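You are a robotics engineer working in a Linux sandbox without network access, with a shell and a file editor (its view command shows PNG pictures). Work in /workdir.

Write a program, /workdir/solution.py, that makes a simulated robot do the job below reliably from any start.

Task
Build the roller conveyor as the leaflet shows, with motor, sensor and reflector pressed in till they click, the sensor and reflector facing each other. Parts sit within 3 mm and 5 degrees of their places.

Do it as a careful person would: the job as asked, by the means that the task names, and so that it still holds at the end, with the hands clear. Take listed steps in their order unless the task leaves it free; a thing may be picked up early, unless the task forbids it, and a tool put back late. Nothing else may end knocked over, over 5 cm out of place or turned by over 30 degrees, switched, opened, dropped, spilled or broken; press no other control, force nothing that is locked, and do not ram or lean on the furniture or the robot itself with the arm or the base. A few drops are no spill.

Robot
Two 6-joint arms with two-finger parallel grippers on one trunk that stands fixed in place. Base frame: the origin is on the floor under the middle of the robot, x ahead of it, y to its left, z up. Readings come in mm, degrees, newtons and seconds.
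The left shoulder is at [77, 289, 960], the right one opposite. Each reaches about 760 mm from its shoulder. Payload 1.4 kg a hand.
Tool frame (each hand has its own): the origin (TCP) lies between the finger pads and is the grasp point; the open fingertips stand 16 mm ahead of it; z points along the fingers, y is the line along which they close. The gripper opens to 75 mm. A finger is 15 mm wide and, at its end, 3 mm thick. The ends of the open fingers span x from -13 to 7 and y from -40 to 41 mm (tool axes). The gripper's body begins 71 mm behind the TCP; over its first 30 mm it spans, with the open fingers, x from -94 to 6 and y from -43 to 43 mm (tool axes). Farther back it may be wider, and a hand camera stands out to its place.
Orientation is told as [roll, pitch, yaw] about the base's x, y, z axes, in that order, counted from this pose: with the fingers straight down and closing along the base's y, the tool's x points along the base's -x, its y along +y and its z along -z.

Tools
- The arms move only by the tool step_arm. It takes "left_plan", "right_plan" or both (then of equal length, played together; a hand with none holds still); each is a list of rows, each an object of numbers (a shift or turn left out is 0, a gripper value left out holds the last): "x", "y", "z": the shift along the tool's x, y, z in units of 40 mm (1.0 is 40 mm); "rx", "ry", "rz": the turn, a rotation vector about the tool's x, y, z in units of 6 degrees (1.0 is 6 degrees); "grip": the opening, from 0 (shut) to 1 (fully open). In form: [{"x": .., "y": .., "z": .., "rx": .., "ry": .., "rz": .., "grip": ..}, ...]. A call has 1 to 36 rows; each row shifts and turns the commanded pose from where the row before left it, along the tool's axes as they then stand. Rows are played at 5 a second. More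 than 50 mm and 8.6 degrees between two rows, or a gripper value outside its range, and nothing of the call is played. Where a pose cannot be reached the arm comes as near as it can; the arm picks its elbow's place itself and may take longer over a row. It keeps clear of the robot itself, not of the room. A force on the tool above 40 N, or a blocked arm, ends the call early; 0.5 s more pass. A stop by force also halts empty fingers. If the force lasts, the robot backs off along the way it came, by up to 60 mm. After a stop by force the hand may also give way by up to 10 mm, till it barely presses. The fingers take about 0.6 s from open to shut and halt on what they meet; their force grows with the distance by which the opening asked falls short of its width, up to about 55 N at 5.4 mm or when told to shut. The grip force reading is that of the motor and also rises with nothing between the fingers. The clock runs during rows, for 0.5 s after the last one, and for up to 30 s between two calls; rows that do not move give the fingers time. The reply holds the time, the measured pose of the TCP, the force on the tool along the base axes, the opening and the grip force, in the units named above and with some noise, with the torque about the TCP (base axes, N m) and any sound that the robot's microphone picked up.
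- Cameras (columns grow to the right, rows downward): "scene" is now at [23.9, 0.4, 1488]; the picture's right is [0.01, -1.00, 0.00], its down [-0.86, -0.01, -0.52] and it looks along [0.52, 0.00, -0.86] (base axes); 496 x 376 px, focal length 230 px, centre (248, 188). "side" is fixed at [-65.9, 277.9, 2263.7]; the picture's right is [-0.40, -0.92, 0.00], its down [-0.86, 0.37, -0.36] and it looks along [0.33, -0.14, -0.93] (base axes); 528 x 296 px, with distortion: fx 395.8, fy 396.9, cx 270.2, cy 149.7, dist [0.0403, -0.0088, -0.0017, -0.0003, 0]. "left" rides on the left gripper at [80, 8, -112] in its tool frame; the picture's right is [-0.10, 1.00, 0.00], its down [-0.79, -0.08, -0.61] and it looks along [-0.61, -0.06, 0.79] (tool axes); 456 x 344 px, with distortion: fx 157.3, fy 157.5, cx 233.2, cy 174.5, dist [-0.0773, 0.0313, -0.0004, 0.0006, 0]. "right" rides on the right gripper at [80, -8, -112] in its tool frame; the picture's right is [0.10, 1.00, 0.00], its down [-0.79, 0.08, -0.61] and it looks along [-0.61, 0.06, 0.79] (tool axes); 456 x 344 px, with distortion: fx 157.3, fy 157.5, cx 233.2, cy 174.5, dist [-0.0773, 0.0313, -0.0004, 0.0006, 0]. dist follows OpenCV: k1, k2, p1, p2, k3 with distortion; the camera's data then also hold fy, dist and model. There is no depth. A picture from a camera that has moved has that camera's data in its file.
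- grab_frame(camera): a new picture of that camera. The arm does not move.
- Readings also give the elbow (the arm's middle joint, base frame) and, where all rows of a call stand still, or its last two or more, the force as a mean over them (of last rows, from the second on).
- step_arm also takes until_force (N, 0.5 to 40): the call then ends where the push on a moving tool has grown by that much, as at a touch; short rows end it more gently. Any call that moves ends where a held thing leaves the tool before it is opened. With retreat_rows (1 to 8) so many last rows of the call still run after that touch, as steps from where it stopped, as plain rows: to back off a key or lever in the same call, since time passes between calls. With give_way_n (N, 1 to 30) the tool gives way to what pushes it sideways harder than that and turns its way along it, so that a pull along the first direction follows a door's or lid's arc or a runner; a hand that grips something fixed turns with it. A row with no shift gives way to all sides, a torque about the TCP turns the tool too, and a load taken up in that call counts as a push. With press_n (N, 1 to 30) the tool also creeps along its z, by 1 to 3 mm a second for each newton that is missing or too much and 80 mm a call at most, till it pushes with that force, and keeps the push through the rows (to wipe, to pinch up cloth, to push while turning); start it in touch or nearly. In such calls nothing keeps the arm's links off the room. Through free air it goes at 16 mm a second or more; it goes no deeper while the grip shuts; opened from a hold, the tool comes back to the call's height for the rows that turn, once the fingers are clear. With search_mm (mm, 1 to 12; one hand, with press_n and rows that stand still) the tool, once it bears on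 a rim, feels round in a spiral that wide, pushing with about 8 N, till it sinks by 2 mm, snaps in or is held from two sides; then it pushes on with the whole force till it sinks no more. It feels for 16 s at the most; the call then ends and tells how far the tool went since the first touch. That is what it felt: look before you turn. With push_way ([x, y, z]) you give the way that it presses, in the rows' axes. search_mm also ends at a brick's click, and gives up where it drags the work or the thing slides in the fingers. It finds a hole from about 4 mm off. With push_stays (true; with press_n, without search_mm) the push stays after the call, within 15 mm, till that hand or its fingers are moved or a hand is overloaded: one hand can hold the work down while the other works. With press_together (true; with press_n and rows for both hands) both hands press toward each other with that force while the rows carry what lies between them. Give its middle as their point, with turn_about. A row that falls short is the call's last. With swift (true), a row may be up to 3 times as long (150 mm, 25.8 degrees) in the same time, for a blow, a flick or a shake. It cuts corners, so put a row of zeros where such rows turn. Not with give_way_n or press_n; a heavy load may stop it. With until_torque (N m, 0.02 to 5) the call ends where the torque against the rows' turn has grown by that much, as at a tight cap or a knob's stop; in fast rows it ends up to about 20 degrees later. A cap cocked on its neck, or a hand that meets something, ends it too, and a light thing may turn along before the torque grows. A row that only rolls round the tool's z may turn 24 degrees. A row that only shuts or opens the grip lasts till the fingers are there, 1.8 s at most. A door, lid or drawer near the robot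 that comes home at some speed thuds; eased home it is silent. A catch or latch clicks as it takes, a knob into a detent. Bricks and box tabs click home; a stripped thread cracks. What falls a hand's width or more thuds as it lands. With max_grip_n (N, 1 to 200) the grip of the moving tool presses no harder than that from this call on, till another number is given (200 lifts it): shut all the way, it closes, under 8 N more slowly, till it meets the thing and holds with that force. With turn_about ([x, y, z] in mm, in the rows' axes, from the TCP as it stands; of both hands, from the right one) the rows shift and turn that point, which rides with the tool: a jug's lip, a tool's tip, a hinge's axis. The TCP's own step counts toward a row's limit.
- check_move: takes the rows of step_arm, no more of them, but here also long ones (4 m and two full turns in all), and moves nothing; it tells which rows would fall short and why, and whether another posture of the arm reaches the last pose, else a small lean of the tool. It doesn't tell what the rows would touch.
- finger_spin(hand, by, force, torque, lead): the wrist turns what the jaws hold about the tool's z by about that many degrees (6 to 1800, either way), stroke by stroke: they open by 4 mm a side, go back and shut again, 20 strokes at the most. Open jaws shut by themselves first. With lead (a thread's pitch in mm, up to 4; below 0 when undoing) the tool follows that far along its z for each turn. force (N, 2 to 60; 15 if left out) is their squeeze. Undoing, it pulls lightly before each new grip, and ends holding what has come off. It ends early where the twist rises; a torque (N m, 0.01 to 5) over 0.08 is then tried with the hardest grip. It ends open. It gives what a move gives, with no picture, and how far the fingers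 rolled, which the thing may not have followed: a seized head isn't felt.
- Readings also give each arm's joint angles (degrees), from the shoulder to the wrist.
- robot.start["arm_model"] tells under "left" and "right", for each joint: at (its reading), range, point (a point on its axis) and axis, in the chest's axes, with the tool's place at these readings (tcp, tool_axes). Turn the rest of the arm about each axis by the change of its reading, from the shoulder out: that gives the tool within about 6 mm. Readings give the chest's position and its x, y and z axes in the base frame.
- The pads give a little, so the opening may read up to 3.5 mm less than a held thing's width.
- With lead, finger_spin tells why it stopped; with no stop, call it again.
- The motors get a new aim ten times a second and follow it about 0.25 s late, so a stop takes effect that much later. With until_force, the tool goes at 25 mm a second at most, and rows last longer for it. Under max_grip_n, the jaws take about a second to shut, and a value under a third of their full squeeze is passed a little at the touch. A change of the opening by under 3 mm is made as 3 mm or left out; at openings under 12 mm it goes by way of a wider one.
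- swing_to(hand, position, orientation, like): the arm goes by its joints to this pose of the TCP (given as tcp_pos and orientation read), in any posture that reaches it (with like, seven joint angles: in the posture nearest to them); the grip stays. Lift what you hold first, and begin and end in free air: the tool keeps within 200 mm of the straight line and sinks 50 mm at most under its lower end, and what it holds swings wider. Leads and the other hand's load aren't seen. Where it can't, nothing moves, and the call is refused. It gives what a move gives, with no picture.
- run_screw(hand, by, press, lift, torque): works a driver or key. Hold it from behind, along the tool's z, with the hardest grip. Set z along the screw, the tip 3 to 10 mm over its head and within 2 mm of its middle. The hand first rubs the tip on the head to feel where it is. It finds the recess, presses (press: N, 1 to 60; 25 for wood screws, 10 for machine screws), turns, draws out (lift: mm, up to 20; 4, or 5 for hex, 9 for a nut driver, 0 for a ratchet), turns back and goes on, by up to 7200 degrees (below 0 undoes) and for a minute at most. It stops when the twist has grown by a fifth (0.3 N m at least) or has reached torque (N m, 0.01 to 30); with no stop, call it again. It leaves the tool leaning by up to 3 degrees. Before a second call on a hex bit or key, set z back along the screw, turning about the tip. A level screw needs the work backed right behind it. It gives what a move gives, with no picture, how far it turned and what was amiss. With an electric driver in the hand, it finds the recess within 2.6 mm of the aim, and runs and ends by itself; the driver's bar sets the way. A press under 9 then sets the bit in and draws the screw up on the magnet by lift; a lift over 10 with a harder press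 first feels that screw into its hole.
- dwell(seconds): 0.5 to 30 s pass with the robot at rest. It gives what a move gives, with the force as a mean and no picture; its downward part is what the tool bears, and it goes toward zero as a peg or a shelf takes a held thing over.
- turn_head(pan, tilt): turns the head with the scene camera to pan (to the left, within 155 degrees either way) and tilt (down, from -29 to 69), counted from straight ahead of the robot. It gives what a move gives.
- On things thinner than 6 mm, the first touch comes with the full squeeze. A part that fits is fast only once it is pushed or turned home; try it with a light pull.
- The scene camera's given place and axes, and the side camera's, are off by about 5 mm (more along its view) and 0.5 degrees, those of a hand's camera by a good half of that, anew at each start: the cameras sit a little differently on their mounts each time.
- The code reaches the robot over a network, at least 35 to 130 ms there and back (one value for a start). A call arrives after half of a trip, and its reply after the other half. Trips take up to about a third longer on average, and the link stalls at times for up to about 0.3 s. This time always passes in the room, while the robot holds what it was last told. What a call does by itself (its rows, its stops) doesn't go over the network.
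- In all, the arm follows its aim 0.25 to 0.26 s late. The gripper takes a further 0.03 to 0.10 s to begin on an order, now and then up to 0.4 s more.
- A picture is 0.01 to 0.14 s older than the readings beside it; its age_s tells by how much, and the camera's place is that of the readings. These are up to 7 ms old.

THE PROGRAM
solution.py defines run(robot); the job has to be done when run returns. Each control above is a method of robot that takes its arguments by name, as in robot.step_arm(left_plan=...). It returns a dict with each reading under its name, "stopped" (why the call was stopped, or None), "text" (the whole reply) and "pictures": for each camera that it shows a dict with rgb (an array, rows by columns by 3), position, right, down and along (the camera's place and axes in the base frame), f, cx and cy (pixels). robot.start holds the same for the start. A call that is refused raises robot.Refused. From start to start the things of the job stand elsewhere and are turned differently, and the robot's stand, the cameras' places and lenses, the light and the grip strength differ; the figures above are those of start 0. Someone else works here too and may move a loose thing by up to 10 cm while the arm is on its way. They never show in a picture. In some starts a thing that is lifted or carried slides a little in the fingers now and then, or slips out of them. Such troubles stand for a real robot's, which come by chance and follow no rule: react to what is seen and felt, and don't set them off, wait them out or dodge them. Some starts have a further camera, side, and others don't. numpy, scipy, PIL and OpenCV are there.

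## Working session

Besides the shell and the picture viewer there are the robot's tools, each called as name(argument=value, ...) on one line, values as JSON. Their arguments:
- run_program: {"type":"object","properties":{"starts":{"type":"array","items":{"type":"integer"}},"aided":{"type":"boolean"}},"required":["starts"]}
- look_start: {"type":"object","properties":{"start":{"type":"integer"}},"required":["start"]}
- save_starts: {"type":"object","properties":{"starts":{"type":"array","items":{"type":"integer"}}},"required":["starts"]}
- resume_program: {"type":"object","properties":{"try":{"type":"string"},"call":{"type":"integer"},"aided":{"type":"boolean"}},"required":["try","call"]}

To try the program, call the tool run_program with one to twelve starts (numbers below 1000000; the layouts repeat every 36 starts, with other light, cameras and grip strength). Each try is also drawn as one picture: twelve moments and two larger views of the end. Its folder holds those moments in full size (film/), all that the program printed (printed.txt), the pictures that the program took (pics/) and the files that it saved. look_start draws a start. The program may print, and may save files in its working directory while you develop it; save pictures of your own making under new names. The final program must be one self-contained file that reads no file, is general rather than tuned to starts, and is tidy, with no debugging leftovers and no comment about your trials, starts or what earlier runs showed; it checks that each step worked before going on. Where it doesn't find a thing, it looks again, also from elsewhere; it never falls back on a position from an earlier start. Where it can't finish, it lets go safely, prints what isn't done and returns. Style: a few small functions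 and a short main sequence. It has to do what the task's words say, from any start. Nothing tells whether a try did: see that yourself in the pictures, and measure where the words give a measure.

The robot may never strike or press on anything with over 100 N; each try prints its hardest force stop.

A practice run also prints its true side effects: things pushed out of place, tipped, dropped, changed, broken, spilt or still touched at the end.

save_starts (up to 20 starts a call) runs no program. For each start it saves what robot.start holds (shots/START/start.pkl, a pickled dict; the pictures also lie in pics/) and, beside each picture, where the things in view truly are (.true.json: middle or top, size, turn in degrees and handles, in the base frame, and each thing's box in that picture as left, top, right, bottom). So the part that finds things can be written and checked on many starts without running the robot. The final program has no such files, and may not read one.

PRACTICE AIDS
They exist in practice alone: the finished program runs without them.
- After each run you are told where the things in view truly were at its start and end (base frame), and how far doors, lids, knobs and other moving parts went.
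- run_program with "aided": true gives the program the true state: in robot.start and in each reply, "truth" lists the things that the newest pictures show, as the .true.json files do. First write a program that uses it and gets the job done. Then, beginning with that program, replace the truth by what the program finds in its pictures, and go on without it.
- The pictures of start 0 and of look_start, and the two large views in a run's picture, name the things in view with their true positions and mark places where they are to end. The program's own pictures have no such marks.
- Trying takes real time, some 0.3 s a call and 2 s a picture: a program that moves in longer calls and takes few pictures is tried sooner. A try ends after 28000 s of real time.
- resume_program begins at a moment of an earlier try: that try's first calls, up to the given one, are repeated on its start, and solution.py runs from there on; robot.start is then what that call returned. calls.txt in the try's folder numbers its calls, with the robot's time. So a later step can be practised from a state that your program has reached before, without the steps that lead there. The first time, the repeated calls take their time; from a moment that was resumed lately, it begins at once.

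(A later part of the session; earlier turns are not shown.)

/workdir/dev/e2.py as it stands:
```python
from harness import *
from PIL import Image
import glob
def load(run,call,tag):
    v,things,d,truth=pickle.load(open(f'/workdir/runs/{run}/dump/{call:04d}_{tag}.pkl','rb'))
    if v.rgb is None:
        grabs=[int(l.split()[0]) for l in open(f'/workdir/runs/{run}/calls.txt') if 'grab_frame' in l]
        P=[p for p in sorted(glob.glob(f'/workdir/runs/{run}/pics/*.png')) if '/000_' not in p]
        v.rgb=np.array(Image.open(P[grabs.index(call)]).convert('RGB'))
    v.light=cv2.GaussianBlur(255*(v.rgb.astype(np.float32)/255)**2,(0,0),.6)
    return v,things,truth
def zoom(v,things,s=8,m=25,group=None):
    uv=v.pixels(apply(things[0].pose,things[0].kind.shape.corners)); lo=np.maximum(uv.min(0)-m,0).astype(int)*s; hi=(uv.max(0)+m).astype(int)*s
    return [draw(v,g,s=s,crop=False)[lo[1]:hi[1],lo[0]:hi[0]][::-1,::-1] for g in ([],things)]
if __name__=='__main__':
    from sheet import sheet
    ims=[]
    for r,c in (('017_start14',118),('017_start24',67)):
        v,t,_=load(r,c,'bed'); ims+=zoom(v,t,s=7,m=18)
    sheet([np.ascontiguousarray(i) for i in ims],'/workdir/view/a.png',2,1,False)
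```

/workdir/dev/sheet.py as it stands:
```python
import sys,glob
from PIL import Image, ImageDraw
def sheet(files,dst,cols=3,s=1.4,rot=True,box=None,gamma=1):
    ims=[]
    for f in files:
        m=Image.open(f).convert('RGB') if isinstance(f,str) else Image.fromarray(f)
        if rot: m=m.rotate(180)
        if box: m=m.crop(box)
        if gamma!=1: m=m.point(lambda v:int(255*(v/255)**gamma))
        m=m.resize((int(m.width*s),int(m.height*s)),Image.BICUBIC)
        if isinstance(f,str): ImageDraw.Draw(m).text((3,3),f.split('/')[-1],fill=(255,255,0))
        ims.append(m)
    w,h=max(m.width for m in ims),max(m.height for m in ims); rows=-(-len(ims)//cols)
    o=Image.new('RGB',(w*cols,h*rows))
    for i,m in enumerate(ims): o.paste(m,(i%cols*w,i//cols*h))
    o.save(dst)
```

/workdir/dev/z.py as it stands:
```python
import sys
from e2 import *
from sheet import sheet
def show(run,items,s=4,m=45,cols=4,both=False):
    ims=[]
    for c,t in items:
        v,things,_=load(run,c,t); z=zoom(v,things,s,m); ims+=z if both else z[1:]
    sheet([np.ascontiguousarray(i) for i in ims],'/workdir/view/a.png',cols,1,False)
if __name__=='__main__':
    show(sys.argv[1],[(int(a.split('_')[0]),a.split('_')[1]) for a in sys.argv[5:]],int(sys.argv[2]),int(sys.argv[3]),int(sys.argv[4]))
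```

View /workdir/view/a.png

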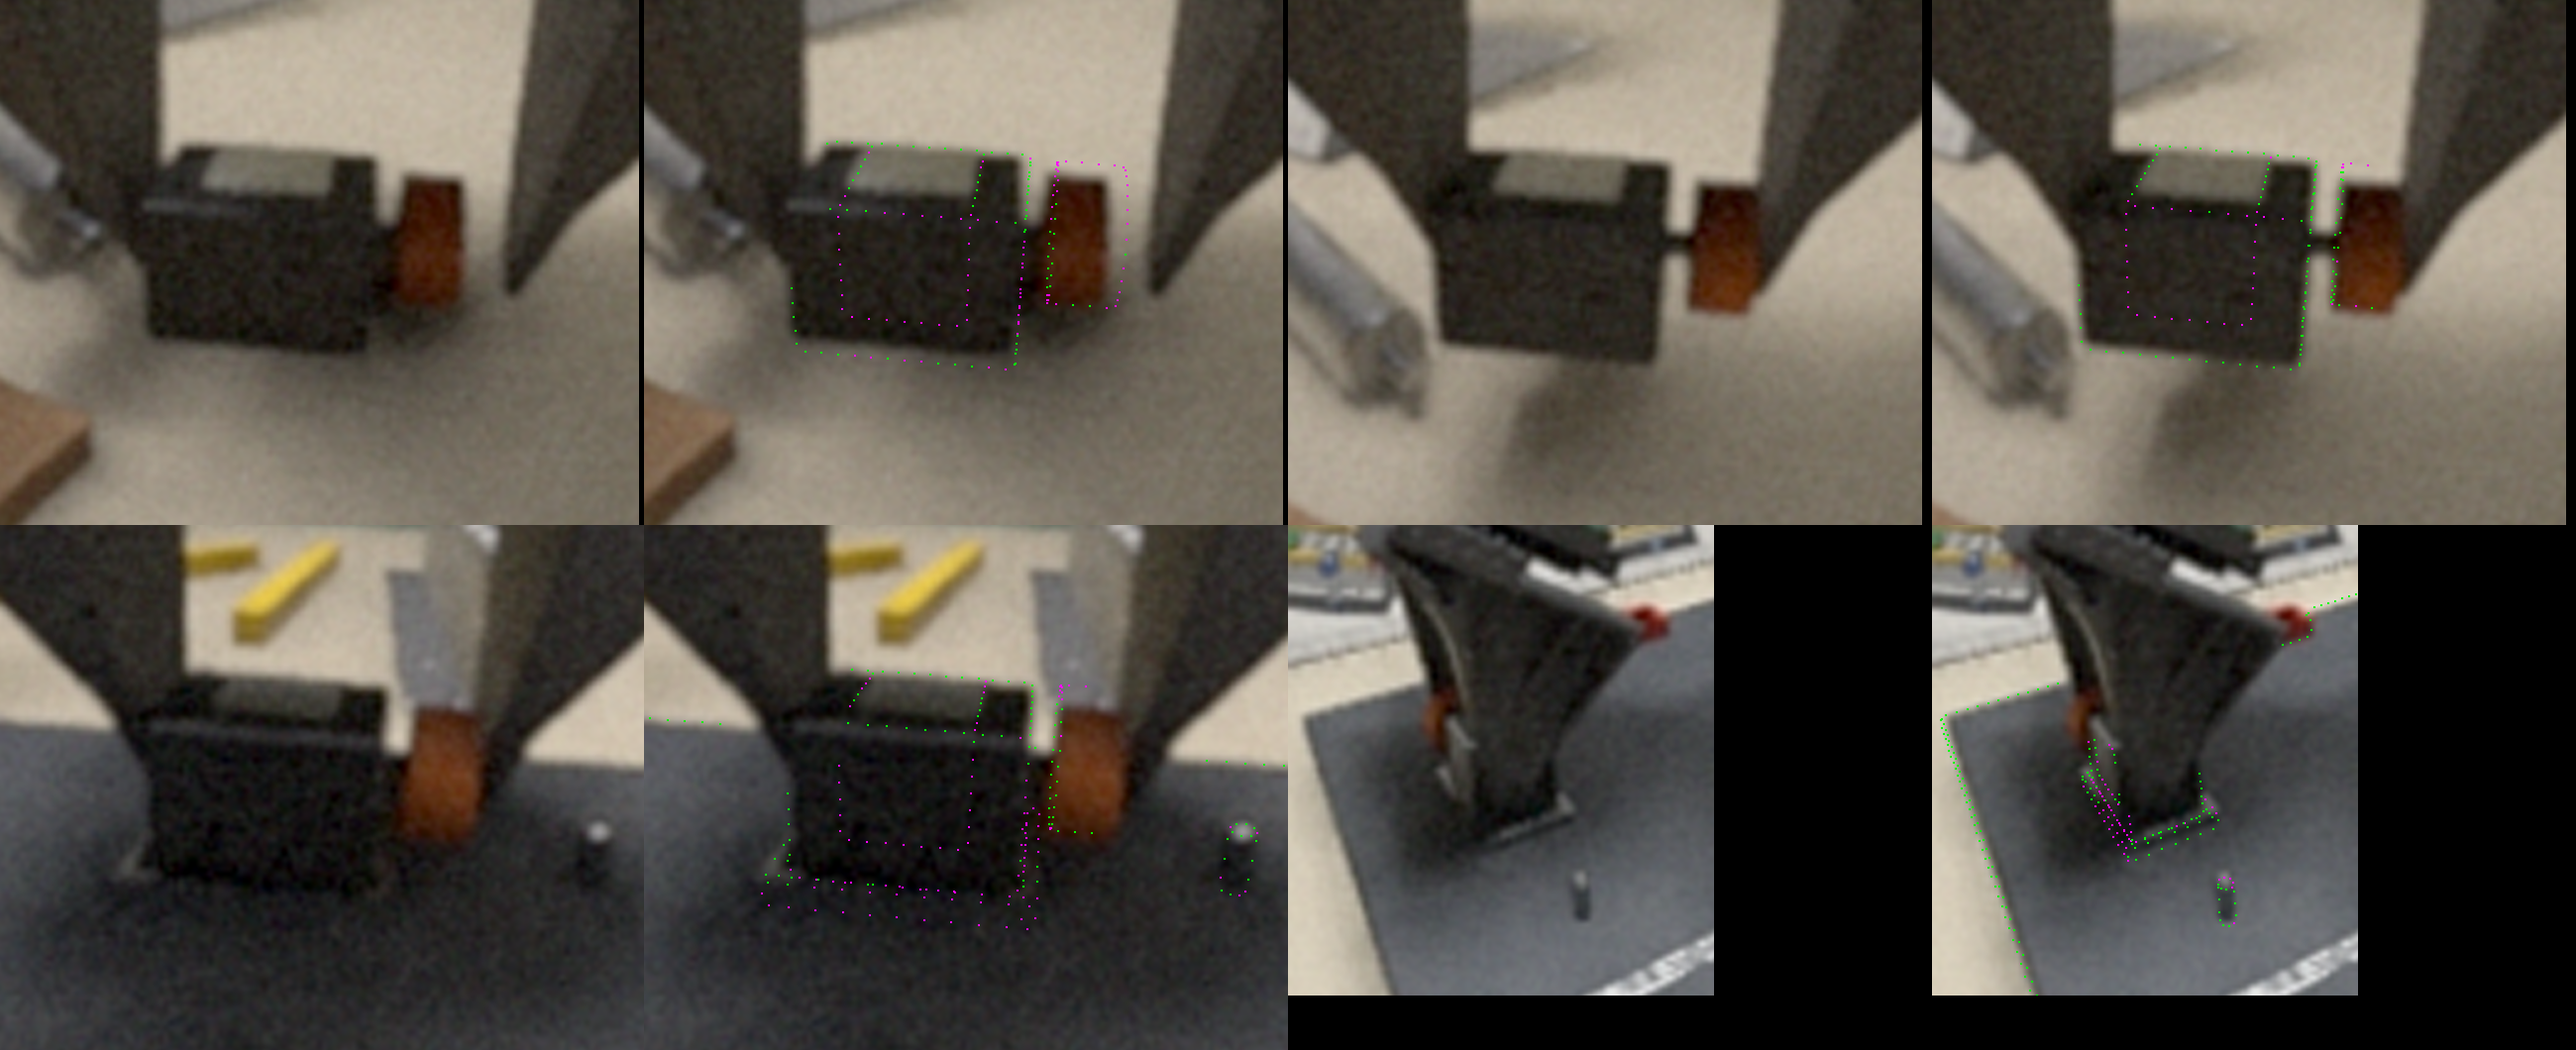

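```bash
cd /workdir/runs; grep -v "^[0-9]* [0-9]*s \(find\|refresh\|twins\|view\|side\|close\)" 021_start24/notes.txt | cut -c1-150 | head -220
```

```text
43 105s STEP 0 motor
47 120s take motor 1.33 0 2 48.00
58 134s gripped 27.30 28 [0.4 -0.6 3.5 -0.2 0.1 -0.2]
60 136s load 0.75 54.77 [-0.4 0.0 -0.6 -0.0 0.9 0.1] 27.30
61 142s watch 4.01 323.05 74.27
62 150s corner [-2.2 2.9 2.2 -2.9] 3
64 150s load 0.65 84.67 [1.8 0.1 -0.8 0.2 -0.1 -0.2] 27.30
64 150s bed [-4.2 0.1 26.0 0.2 0.6 -0.0] true [-79.9 3.6 41.8] err [-0.1 0.9 1.2]
67 152s load 0.59 78.01 [0.5 -0.0 0.1 0.1 -0.5 0.1] 27.30
67 152s bed [-1.6 2.9 13.6 1.7 1.4 0.1] true [-82.7 6.8 29.8] err [0.3 0.5 0.6]
70 156s aimed [-1.4 0.1 -0.9 0.9 1.0 0.2]
71 157s landed [-2.4 0.5 4.9 1.8 2.0 -0.2] 4.60
72 159s slid [-1.2 -2.0 5.3 1.6 1.7 -0.4]
73 161s upright [-0.3 0.6 3.1 0.8 0.1 0.1]
75 161s load 0.68 55.94 [-0.8 0.3 0.4 0.0 -0.4 0.3] 27.30
75 161s bed [-1.2 0.4 1.8 1.1 -0.3 -0.2] true [-79.7 7.6 17.8] err [-0.4 -0.4 1.2]
75 161s sunk 1.43 2.30
76 163s press 12 [-4.5 0.6 -3.2 1.4 0.2 -0.4]
77 165s EVENT step_arm [heard: snap]
77 165s press 18 [-7.7 1.2 -7.6 1.3 0.7 -0.4]
82 169s check True 0.71 122.29 [-0.3 0.3 0.3 0.1 0.0 -0.2] true [-79.7 7.6 16.8] err [-0.5 0.6 0.6]
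82 169s STEP 1 side frame
85 183s take side frame 0.36 0 5 26.00
92 192s gripped 5.90 6 [-0.9 -0.1 -1.6 -0.2 0.3 0.0]
94 194s load 0.77 151.31 [0.3 -0.1 0.1 -0.6 0.3 -0.0] 5.90
96 207s watch 3.67 326.69 96.44
99 214s load 0.72 315.18 [0.3 0.0 -1.3 0.2 -0.4 -0.0] 5.90
99 214s bed [-3.4 -3.3 34.7 -1.0 -0.2 0.4] true [-5.2 54.5 67.6] err [1.6 0.4 1.8]
102 216s load 0.76 312.11 [-0.0 0.1 -0.0 0.0 0.1 -0.1] 5.90
102 216s bed [-3.9 -1.2 14.0 -0.7 0.2 0.5] true [-5.1 56.5 47.6] err [1.1 0.2 1.1]
105 220s aimed [1.9 -0.8 2.2 1.0 -0.5 -0.1]
106 222s lowered [-0.0 1.3 12.3 0.3 -0.1 0.2] 13
110 224s load 0.75 311.95 [0.0 -0.0 -0.1 0.0 -0.0 0.0] 5.90
110 224s bed [0.2 2.0 18.7 0.4 -0.2 0.2] true [-0.9 59.2 51.6] err [0.9 0.1 2.1]
113 228s aimed [1.5 -0.8 0.5 0.2 -0.3 0.0]
114 229s lowered [1.4 3.8 12.1 0.6 -0.3 -0.0] 13
118 232s load 0.74 311.99 [0.1 -0.0 -0.1 0.0 0.1 0.0] 5.90
118 232s bed [2.0 5.0 26.4 0.9 -0.5 -0.0] true [0.3 62.1 58.6] err [1.3 -0.2 2.8]
121 236s aimed [-0.4 0.8 0.5 0.1 -0.0 0.1]
122 237s lowered [-1.5 1.2 4.0 0.2 -0.1 0.1] 13
125 239s load 0.71 312.22 [0.2 -0.0 -0.1 0.0 0.1 -0.0] 5.90
125 239s bed [0.3 0.2 3.4 0.2 -0.1 -0.2] true [-0.9 58.2 36.6] err [1.2 -0.7 1.7]
125 239s seated 3.04 3.79
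129 242s load 0.77 311.34 [-0.2 0.1 0.1 -0.0 -0.1 -0.0] 5.90
129 242s bed [-0.3 -0.9 13.7 -0.2 -0.1 0.0] true [-1.1 56.2 46.6] err [0.7 0.5 1.9]
130 244s aimed [-1.0 0.2 0.3 0.2 0.4 0.1]
131 245s lowered [1.4 2.9 13.6 0.5 -0.2 -0.0] 13
135 248s load 0.72 310.80 [0.1 -0.1 -0.2 0.1 -0.1 0.1] 5.90
135 248s bed [3.0 6.9 29.0 1.3 -0.6 -0.3] true [1.5 64.1 60.6] err [1.2 -0.5 3.5]
138 250s load 0.76 309.64 [-0.0 -0.0 0.4 -0.1 0.2 0.0] 5.90
138 250s bed [0.0 0.2 22.7 0.1 0.0 0.0] true [-0.9 58.2 55.6] err [1.0 -0.5 2.0]
141 253s aimed [1.0 -0.4 0.4 -0.3 -0.1 -0.1]
142 254s lowered [-1.5 -2.6 13.6 -0.4 0.2 0.1] 13
146 257s load 0.73 310.42 [0.0 -0.0 -0.3 0.0 -0.3 -0.0] 5.90
146 257s bed [-2.2 -6.1 20.1 -1.1 0.2 0.1] true [-3.4 52.4 52.6] err [1.3 -0.3 2.2]
149 261s aimed [-1.7 0.1 -0.4 0.4 0.3 -0.0]
150 263s lowered [2.2 -0.6 11.9 0.1 -0.2 -0.1] 13
154 266s load 0.76 309.95 [-0.1 0.0 0.3 -0.1 0.1 -0.0] 5.90
154 266s bed [-0.3 -2.3 23.7 -0.3 -0.0 0.1] true [-1.2 55.2 56.6] err [0.8 0.2 1.9]
157 270s aimed [-2.8 0.3 -2.7 -0.2 0.8 0.1]
158 272s lowered [-0.8 3.2 11.9 0.6 -0.1 0.2] 13
162 274s load 0.74 308.79 [-0.0 0.1 -0.0 0.1 0.0 -0.1] 5.90
162 274s bed [0.6 4.4 27.6 0.9 -0.3 0.2] true [-0.7 61.2 60.6] err [1.2 0.2 2.0]
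165 276s load 0.75 308.74 [0.1 -0.1 -0.3 -0.0 -0.1 0.1] 5.90
165 276s bed [-1.3 -3.2 16.4 -0.5 0.0 0.0] true [-2.1 55.3 49.6] err [0.9 -0.7 1.6]
168 279s aimed [-3.1 0.4 -1.7 0.2 0.6 -0.1]
169 281s lowered [0.0 -0.3 5.8 0.3 0.1 -0.2] 13
172 282s load 0.72 309.27 [-0.2 0.1 0.4 -0.0 0.2 -0.1] 5.90
172 282s bed [0.4 0.5 1.5 0.2 0.1 -0.1] true [0.1 58.1 35.6] err [0.5 -0.3 0.8]
172 282s seated 1.20 1.86
177 287s check True 0.69 408.61 [0.6 0.9 -0.1 0.3 -0.1 -0.1] true [0.1 58.1 34.6] err [0.5 0.1 0.2]
177 287s STEP 2 side frame
180 302s take side frame 1.05 0 13 26.00
191 318s gripped 5.90 6 [-0.9 -0.4 1.8 0.1 0.6 -0.0]
193 320s load 0.68 145.49 [-0.2 0.0 0.9 -0.0 0.3 -0.1] 5.90
195 330s watch 3.32 315.61 103.51
199 339s load 0.69 373.00 [0.1 0.1 -0.2 -0.1 -0.1 -0.1] 5.90
199 339s bed [4.8 -4.8 39.2 -0.4 -1.0 0.6] true [-3.7 -52.9 71.6] err [-0.4 -0.1 2.4]
202 342s load 0.68 371.72 [0.1 -0.0 0.1 -0.0 0.1 0.0] 5.90
202 342s bed [1.8 -3.6 26.0 -0.8 -0.1 0.4] true [-1.8 -54.0 59.6] err [0.2 -0.4 1.2]
205 345s aimed [-0.1 -0.7 0.9 0.1 -0.3 -0.2]
206 347s lowered [-0.0 -0.9 8.1 0.0 0.2 0.0] 13
209 348s load 0.69 361.43 [-0.2 -0.1 0.6 0.0 0.3 0.0] 5.90
209 348s bed [1.0 0.3 0.6 -0.4 -0.2 0.1] true [0.0 -57.1 34.6] err [-0.8 -0.9 0.9]
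209 348s seated 0.09 1.04
214 353s check True 0.72 470.95 [0.6 -0.1 0.2 -0.1 -0.3 0.3] true [0.0 -57.1 34.6] err [-0.3 -0.4 0.5]
214 353s STEP 3 drive roller
218 369s take drive roller 0.10 0 6 42.00
225 379s gripped 20.80 22 [-0.3 -0.0 -1.2 0.2 0.2 0.2]
227 381s load 0.79 52.55 [-0.6 0.1 0.5 -0.0 -0.3 -0.3] 20.80
229 389s watch 2.25 257.24 76.75
232 397s load 0.75 96.58 [-0.0 -0.1 0.0 -0.0 0.2 0.5] 20.80
232 397s bed [0.7 -8.9 47.5 0.4 -0.6 -0.9] true [-80.2 0.6 92.7] err [0.2 0.3 0.8]
235 399s load 0.76 95.75 [0.0 -0.0 0.1 -0.0 0.0 0.1] 20.80
235 399s bed [1.4 -5.7 32.2 -0.2 -0.3 -0.3] true [-80.1 1.6 76.7] err [-0.2 -0.1 1.2]
236 400s aimed [-0.7 0.2 -1.6 0.2 0.1 0.2]
237 402s lowered [0.4 -5.1 16.9 -0.0 0.1 -0.3] 24
240 404s load 0.66 76.31 [-0.1 0.2 0.0 -0.0 0.3 0.3] 20.80
240 404s bed [-0.7 -0.2 0.7 -0.2 0.3 -0.4] true [-80.2 -0.4 44.7] err [0.0 -0.1 1.2]
240 404s seated 0.50 0.92
245 409s check True 0.63 109.83 [-0.2 0.2 -0.2 -0.1 0.1 -0.6] true [-80.2 -0.4 44.7] err [-0.2 0.4 0.3]
245 409s STEP 4 steel roller
248 425s take steel roller 1.96 0 6 42.00
255 435s gripped 20.80 22 [-0.6 0.3 -1.0 -0.0 0.0 0.0]
257 437s load 0.75 52.76 [-0.1 -0.1 -0.7 0.0 -0.2 -0.0] 20.80
259 446s watch 1.74 257.15 83.68
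262 454s load 0.65 96.32 [0.3 -0.2 0.4 0.0 -0.4 -0.1] 20.80
262 454s bed [0.5 -16.4 45.3 0.4 -1.2 -0.4] true [-41.0 0.9 92.7] err [0.7 -0.0 0.7]
265 456s load 0.58 97.17 [-0.3 -0.3 -0.1 -0.0 0.0 -0.2] 20.80
265 456s bed [0.4 -11.2 30.8 0.2 -0.3 0.3] true [-41.0 0.9 76.7] err [0.8 -0.1 1.2]
266 457s aimed [0.1 0.6 0.1 -0.1 -0.1 -0.3]
267 458s lowered [-0.4 -6.1 15.7 0.2 0.4 0.2] 24
270 460s load 0.40 70.13 [-0.8 0.3 1.4 -0.0 -1.0 0.2] 20.80
270 460s bed [0.6 -0.8 -0.6 -0.2 -1.1 -0.0] true [-40.1 -0.2 45.7] err [0.9 1.2 -0.8]
270 460s seated -1.30 0.63
275 465s check True 0.41 108.65 [0.8 0.1 -2.9 0.0 -0.2 0.2] true [-40.1 -0.2 44.7] err [0.8 1.3 -2.2]
275 465s STEP 5 steel roller
279 483s take steel roller 2.69 0 12 42.00
288 499s gripped 20.80 22 [-0.8 0.0 -2.3 0.3 0.1 -0.1]
290 501s load 0.75 45.60 [-0.1 -0.1 -0.6 0.0 -0.2 0.0] 20.80
292 511s watch inf 215.13 74.97
293 511s load 0.80 45.47 [0.0 0.1 0.2 -0.0 0.4 -0.1] 20.80
293 511s bed [-1.1 -11.7 46.5 0.7 -0.7 -0.8] true [5.0 -0.3 92.7] err [-0.2 1.7 0.2]
295 514s load 0.82 45.49 [-0.0 0.1 -0.7 0.0 -1.2 -0.2] 20.80
295 514s bed [0.3 -8.5 32.0 0.6 1.1 -0.2] true [2.9 -2.2 77.7] err [-0.1 2.1 0.5]
298 517s aimed [-0.6 -0.1 -0.6 -0.6 1.1 0.1]
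299 519s lowered [-0.2 -7.8 20.1 -0.5 0.4 0.1] 24
301 521s load 0.74 41.84 [-0.1 0.3 -1.7 0.0 2.7 -0.1] 20.80
301 521s bed [-1.6 -9.1 20.9 -1.1 1.1 1.8] true [-1.9 2.1 64.7] err [0.1 -0.7 3.2]
301 521s seated 21.11 24.18
304 524s load 0.75 41.10 [-0.0 0.1 0.3 -0.0 0.5 -0.3] 20.80
304 524s bed [-3.6 -10.5 21.9 -1.5 -2.5 0.9] true [-2.9 1.2 68.7] err [0.2 2.6 0.7]
307 528s aimed [-0.0 0.1 0.6 0.8 -0.1 0.2]
308 530s lowered [-0.2 -5.9 20.0 0.5 0.1 -0.2] 24
310 532s load 0.60 22.84 [-0.0 -0.0 1.4 0.0 1.8 -0.2] 20.80
310 532s bed [-0.8 -0.8 0.1 0.2 -0.8 0.4] true [-0.1 -2.0 45.7] err [-0.7 3.2 -0.1]
310 532s seated -0.17 0.98
314 536s check True 0.41 51.32 [0.0 0.7 -1.0 -0.1 -0.0 0.2] true [-0.1 -2.0 44.7] err [0.3 2.4 -0.6]
314 536s STEP 6 steel roller
317 551s take steel roller 7.09 1 21 42.00
328 567s gripped 20.80 22 [-0.8 -0.1 0.4 -0.4 0.8 -0.4]
330 569s load 0.75 39.35 [0.3 0.2 -1.3 -0.0 -0.1 -0.0] 20.80
332 578s watch 2.46 257.69 86.22
335 586s load 0.70 79.94 [0.7 -0.0 -0.0 -0.1 0.5 0.0] 20.80
335 586s bed [0.3 18.2 50.9 0.4 0.6 0.2] true [40.2 1.2 97.7] err [-0.3 -0.5 1.6]
338 588s load 0.77 79.15 [-0.7 0.2 -0.1 0.0 -0.3 0.1] 20.80
338 588s bed [1.4 8.9 31.6 -0.1 -0.2 -0.2] true [42.2 2.1 76.7] err [-0.2 -0.3 1.2]
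339 590s aimed [-0.2 0.5 -1.4 -0.5 -0.1 -0.4]
340 592s lowered [-1.1 3.8 17.3 -0.0 0.2 0.1] 24
343 593s load 0.58 39.59 [-2.1 0.2 1.1 0.0 0.4 -0.1] 20.80
343 593s bed [-0.6 0.3 0.0 0.3 -1.0 -0.1] true [39.2 1.3 45.7] err [0.2 -1.6 -0.3]
343 593s seated -0.62 0.96
348 598s check True 0.48 75.84 [0.3 -0.3 0.3 -0.0 0.6 0.1] true [39.2 1.3 44.7] err [0.9 -0.7 0.7]
348 598s STEP 7 steel roller
352 614s take steel roller 5.45 1 23 42.00
359 625s gripped 25.90 22 [0.5 -0.2 0.4 -0.3 0.5 -0.1]
359 625s TROUBLE the steel roller is not in the fingers as it should be
364 634s take steel roller 5.86 1 23 42.00
371 644s gripped 25.90 22 [0.2 -1.0 1.5 -0.2 0.1 -0.4]
371 644s TROUBLE the steel roller is not in the fingers as it should be
376 653s take steel roller 5.80 1 23 42.00
383 663s gripped 25.90 22 [0.5 0.3 -0.4 0.0 0.2 0.0]
383 663s TROUBLE the steel roller is not in the fingers as it should be
388 672s take steel roller 5.61 1 23 42.00
395 682s gripped 25.90 22 [-0.6 0.3 2.2 -0.4 0.3 -0.5]
395 682s TROUBLE the steel roller is not in the fingers as it should be
```

```bash
cd /workdir/runs; grep -v "^[0-9]* [0-9]*s \(find\|view\|side\)" 021_start14/notes.txt | cut -c1-150 | head -60
```

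```text
41 99s STEP 0 motor
44 109s twins 0.99 [0.90 0.68 0.68]
44 109s refresh motor 1.00 0.99 12.37 off [7.4 2.2 -0.4]
44 109s take motor 22.11 1 25 75.00
46 119s twins -0.59 []
46 119s refresh motor 1.00 0.39 111.52 off [-9.9 10.0 0.9]
46 119s TROUBLE the motor is not where it was
53 137s twins 0.61 [0.33 0.19 0.63]
53 137s refresh motor 1.00 0.63 11.22 off [6.7 -2.0 1.1]
53 137s take motor 26.93 1 120 70.00
55 144s twins 0.90 []
55 144s refresh motor 1.00 0.90 14.16 off [13.3 -1.8 0.8]
55 144s TROUBLE the right arm does not reach
60 152s twins 1.13 [0.76 0.58 1.13]
60 152s refresh motor 1.00 1.13 3.78 off [11.6 -4.3 0.9]
60 152s take motor 34.80 1 120 75.00
62 159s twins 1.03 []
62 159s refresh motor 1.00 1.03 4.94 off [15.4 -1.8 -0.1]
67 166s close 30 0.84 95.12 [1.1 0.2 0.8 0.1 0.1 0.1]
67 166s close 30 0.71 189.97 [-0.1 0.4 0.8 0.3 0.1 0.5]
72 172s close 0 0.79 78.59 [-2.5 -4.4 1.3 0.0 -0.1 2.6]
72 172s close 0 0.61 270.75 [-1.7 0.4 0.9 0.4 0.5 -0.1]
76 178s gripped 48.30 30 [-2.1 -0.5 -8.6 0.4 0.4 -0.1]
76 178s TROUBLE the motor is not in the fingers as it should be
81 186s twins 1.07 [0.70 0.56 1.08]
81 186s refresh motor 1.00 1.08 1.57 off [11.9 -4.3 1.0]
81 186s take motor 34.95 1 120 75.00
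83 193s twins 1.02 []
83 193s refresh motor 1.00 1.02 5.33 off [16.5 -2.3 0.7]
88 200s close 30 0.74 86.23 [2.9 0.1 3.7 0.2 -0.1 0.8]
88 200s close 30 0.60 175.86 [-0.4 0.2 0.2 0.0 -0.0 -0.6]
90 202s close 0 0.85 81.25 [-0.3 0.2 0.8 0.1 0.1 1.4]
90 202s close 0 0.67 258.30 [-0.9 0.4 0.6 0.2 0.2 1.0]
91 204s gripped 48.50 30 [-0.3 -0.4 2.7 0.2 0.1 1.0]
91 204s TROUBLE the motor is not in the fingers as it should be
```

```bash
cd /workdir/runs; awk '$1>=100 && $1<=135' 021_start24/trace.txt | cut -c1-170; cd ../dev; python - <<'E'
from z import *
import glob
print([f[-14:] for f in sorted(glob.glob('/workdir/runs/021_start24/dump/035*'))])
E
```

```text
100 l 7 q -12.07 62.64 -44.30 -22.87 -9.96 -69.56 lag -0.30 -0.09 -0.10 -0.97 0.69 0.52 bias 0.10 -0.66 -0.26 -0.94 0.21 0.17 F [7.6, -1.0, 1.7] w 5.9
103 l 5 q -11.99 61.85 -43.50 -23.58 -10.88 -69.78 lag -0.13 -2.29 -0.90 -0.26 -0.49 -0.57 bias 0.06 -0.95 -0.47 -0.71 0.17 0.11 F [6.3, -1.7, -3.8] w 5.9
104 l 2 q -12.00 61.43 -43.44 -23.61 -10.85 -69.79 lag -0.08 -2.12 -0.88 0.15 -0.62 -0.69 bias 0.06 -0.96 -0.47 -0.71 0.14 0.04 F [10.4, -1.3, -4.2] w 5.9
105 l 2 q -11.93 61.59 -43.01 -23.52 -11.09 -69.99 lag -0.15 -1.71 0.03 -0.48 -0.33 -0.50 bias 0.06 -0.91 -0.47 -0.71 0.14 0.01 F [6.4, -0.7, -1.8] w 5.9
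106 l 5 q -12.39 61.82 -42.39 -25.04 -9.99 -69.44 lag -0.30 0.75 0.69 -1.92 0.77 0.32 bias 0.06 -0.91 -0.55 -0.71 0.18 0.00 F [1.9, 0.1, 2.0] w 5.9
107 l 2 q -12.33 61.58 -42.17 -25.11 -10.06 -69.58 lag -0.01 -0.67 -0.76 -0.63 0.26 0.14 bias 0.06 -0.91 -0.55 -0.71 0.18 0.00 F [-1.5, 0.0, -0.9] w 5.9
108 l 5 q -12.28 61.21 -42.92 -24.14 -10.12 -69.50 lag -0.05 -2.12 -1.95 0.70 0.31 0.06 bias 0.06 -0.91 -0.55 -0.71 0.18 0.00 F [-0.1, 0.3, -5.2] w 5.9
111 l 2 q -12.23 61.40 -43.27 -23.82 -10.40 -69.77 lag -0.10 -1.77 -0.96 0.61 -0.28 -0.45 bias 0.06 -0.87 -0.97 -0.17 0.18 0.00 F [2.8, -0.6, -3.7] w 5.9
112 l 2 q -12.25 61.34 -43.11 -23.15 -10.35 -69.79 lag -0.07 -1.45 -1.11 0.25 -0.11 -0.20 bias 0.06 -0.87 -0.97 -0.10 0.23 0.02 F [-2.7, 0.7, -3.9] w 5.9
113 l 2 q -12.22 61.26 -43.06 -23.23 -10.32 -69.81 lag -0.10 -1.38 -2.06 0.17 -0.09 -0.19 bias 0.06 -0.87 -0.97 -0.21 0.23 0.02 F [-0.7, 0.0, -4.5] w 5.9
114 l 5 q -12.35 61.67 -42.39 -25.31 -10.17 -69.69 lag -0.28 0.55 0.58 -1.22 0.93 0.59 bias 0.06 -0.87 -1.08 -0.21 0.23 0.02 F [1.0, 0.5, -0.2] w 5.9
115 l 2 q -12.31 61.49 -42.30 -25.35 -10.23 -69.70 lag 0.02 -0.69 -1.18 -0.17 0.29 0.03 bias 0.06 -0.87 -1.08 -0.21 0.23 0.02 F [-7.9, 1.9, -4.6] w 5.9
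116 l 5 q -12.22 61.14 -44.55 -23.06 -10.23 -69.73 lag -0.06 -2.11 -1.11 0.02 0.29 0.06 bias 0.06 -0.87 -1.08 -0.21 0.23 0.02 F [-2.9, 0.8, -4.9] w 5.9
119 l 3 q -12.27 61.51 -44.83 -22.93 -10.20 -69.73 lag -0.02 0.82 -0.68 0.57 0.26 0.06 bias 0.06 -0.85 -0.81 -0.37 0.23 0.02 F [2.5, -0.6, -0.6] w 5.9
120 l 5 q -12.23 61.39 -43.28 -22.79 -10.22 -69.76 lag -0.05 0.07 -0.64 -0.06 0.29 0.09 bias 0.06 -0.70 -0.81 -0.24 0.23 0.02 F [-1.4, 0.6, -1.6] w 5.9
121 l 3 q -12.30 61.50 -43.50 -23.40 -10.20 -69.70 lag 0.01 -0.16 -0.45 -0.90 0.26 0.03 bias 0.06 -0.70 -1.02 -0.24 0.23 0.02 F [1.0, -0.9, -0.9] w 5.9
122 l 5 q -12.05 61.79 -40.73 -26.64 -10.12 -69.78 lag 0.15 0.58 -0.96 -0.04 0.82 0.10 bias 0.06 -0.70 -1.02 -0.25 0.23 0.02 F [3.5, -1.5, -0.7] w 5.9
123 l 5 q -12.40 62.10 -40.57 -26.98 -10.05 -69.75 lag -0.10 0.80 0.30 -1.68 0.45 0.62 bias 0.06 -0.70 -1.02 -0.25 0.23 0.02 F [-0.4, 0.7, 0.4] w 5.9
126 l 2 q -12.33 62.02 -40.42 -27.08 -10.15 -69.81 lag -0.01 -0.67 -1.08 -0.20 0.23 0.15 bias 0.06 -0.70 -1.02 -0.25 0.23 0.02 F [-3.1, 1.3, -3.4] w 5.9
127 l 7 q -12.28 61.61 -42.63 -24.16 -10.16 -69.82 lag -0.05 -2.37 -2.29 1.03 0.23 0.15 bias 0.06 -0.70 -1.02 -0.25 0.23 0.02 F [-1.1, 0.1, -4.8] w 5.9
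130 l 3 q -12.32 61.06 -42.78 -23.98 -10.18 -69.78 lag -0.01 -2.47 -1.12 0.60 0.25 0.11 bias 0.06 -0.85 -1.31 0.16 0.23 0.02 F [4.3, -0.7, -3.5] w 5.9
131 l 5 q -12.38 61.55 -42.56 -24.89 -10.10 -69.68 lag -0.22 0.68 0.24 -1.16 0.83 0.52 bias 0.06 -0.98 -1.31 0.09 0.23 0.02 F [-1.3, 0.0, -0.9] w 5.9
132 l 2 q -12.35 61.34 -43.17 -24.58 -10.14 -69.82 lag 0.02 -0.77 -0.70 -0.22 0.27 0.16 bias 0.06 -0.98 -1.31 0.09 0.23 0.02 F [-4.4, 0.0, -2.4] w 5.9
133 l 5 q -12.31 61.17 -45.11 -22.91 -10.20 -69.76 lag -0.01 -2.23 -0.88 -0.01 0.32 0.10 bias 0.06 -0.98 -1.31 0.09 0.23 0.02 F [-0.7, 0.3, -5.0] w 5.9
['0356_close.pkl', '0358_close.pkl']
```

```bash
cd /workdir/dev; python - <<'E'
from z import *
show('021_start24',[(356,'close'),(358,'close')],4,60,4,True)
E
```

```text
(no output)
```

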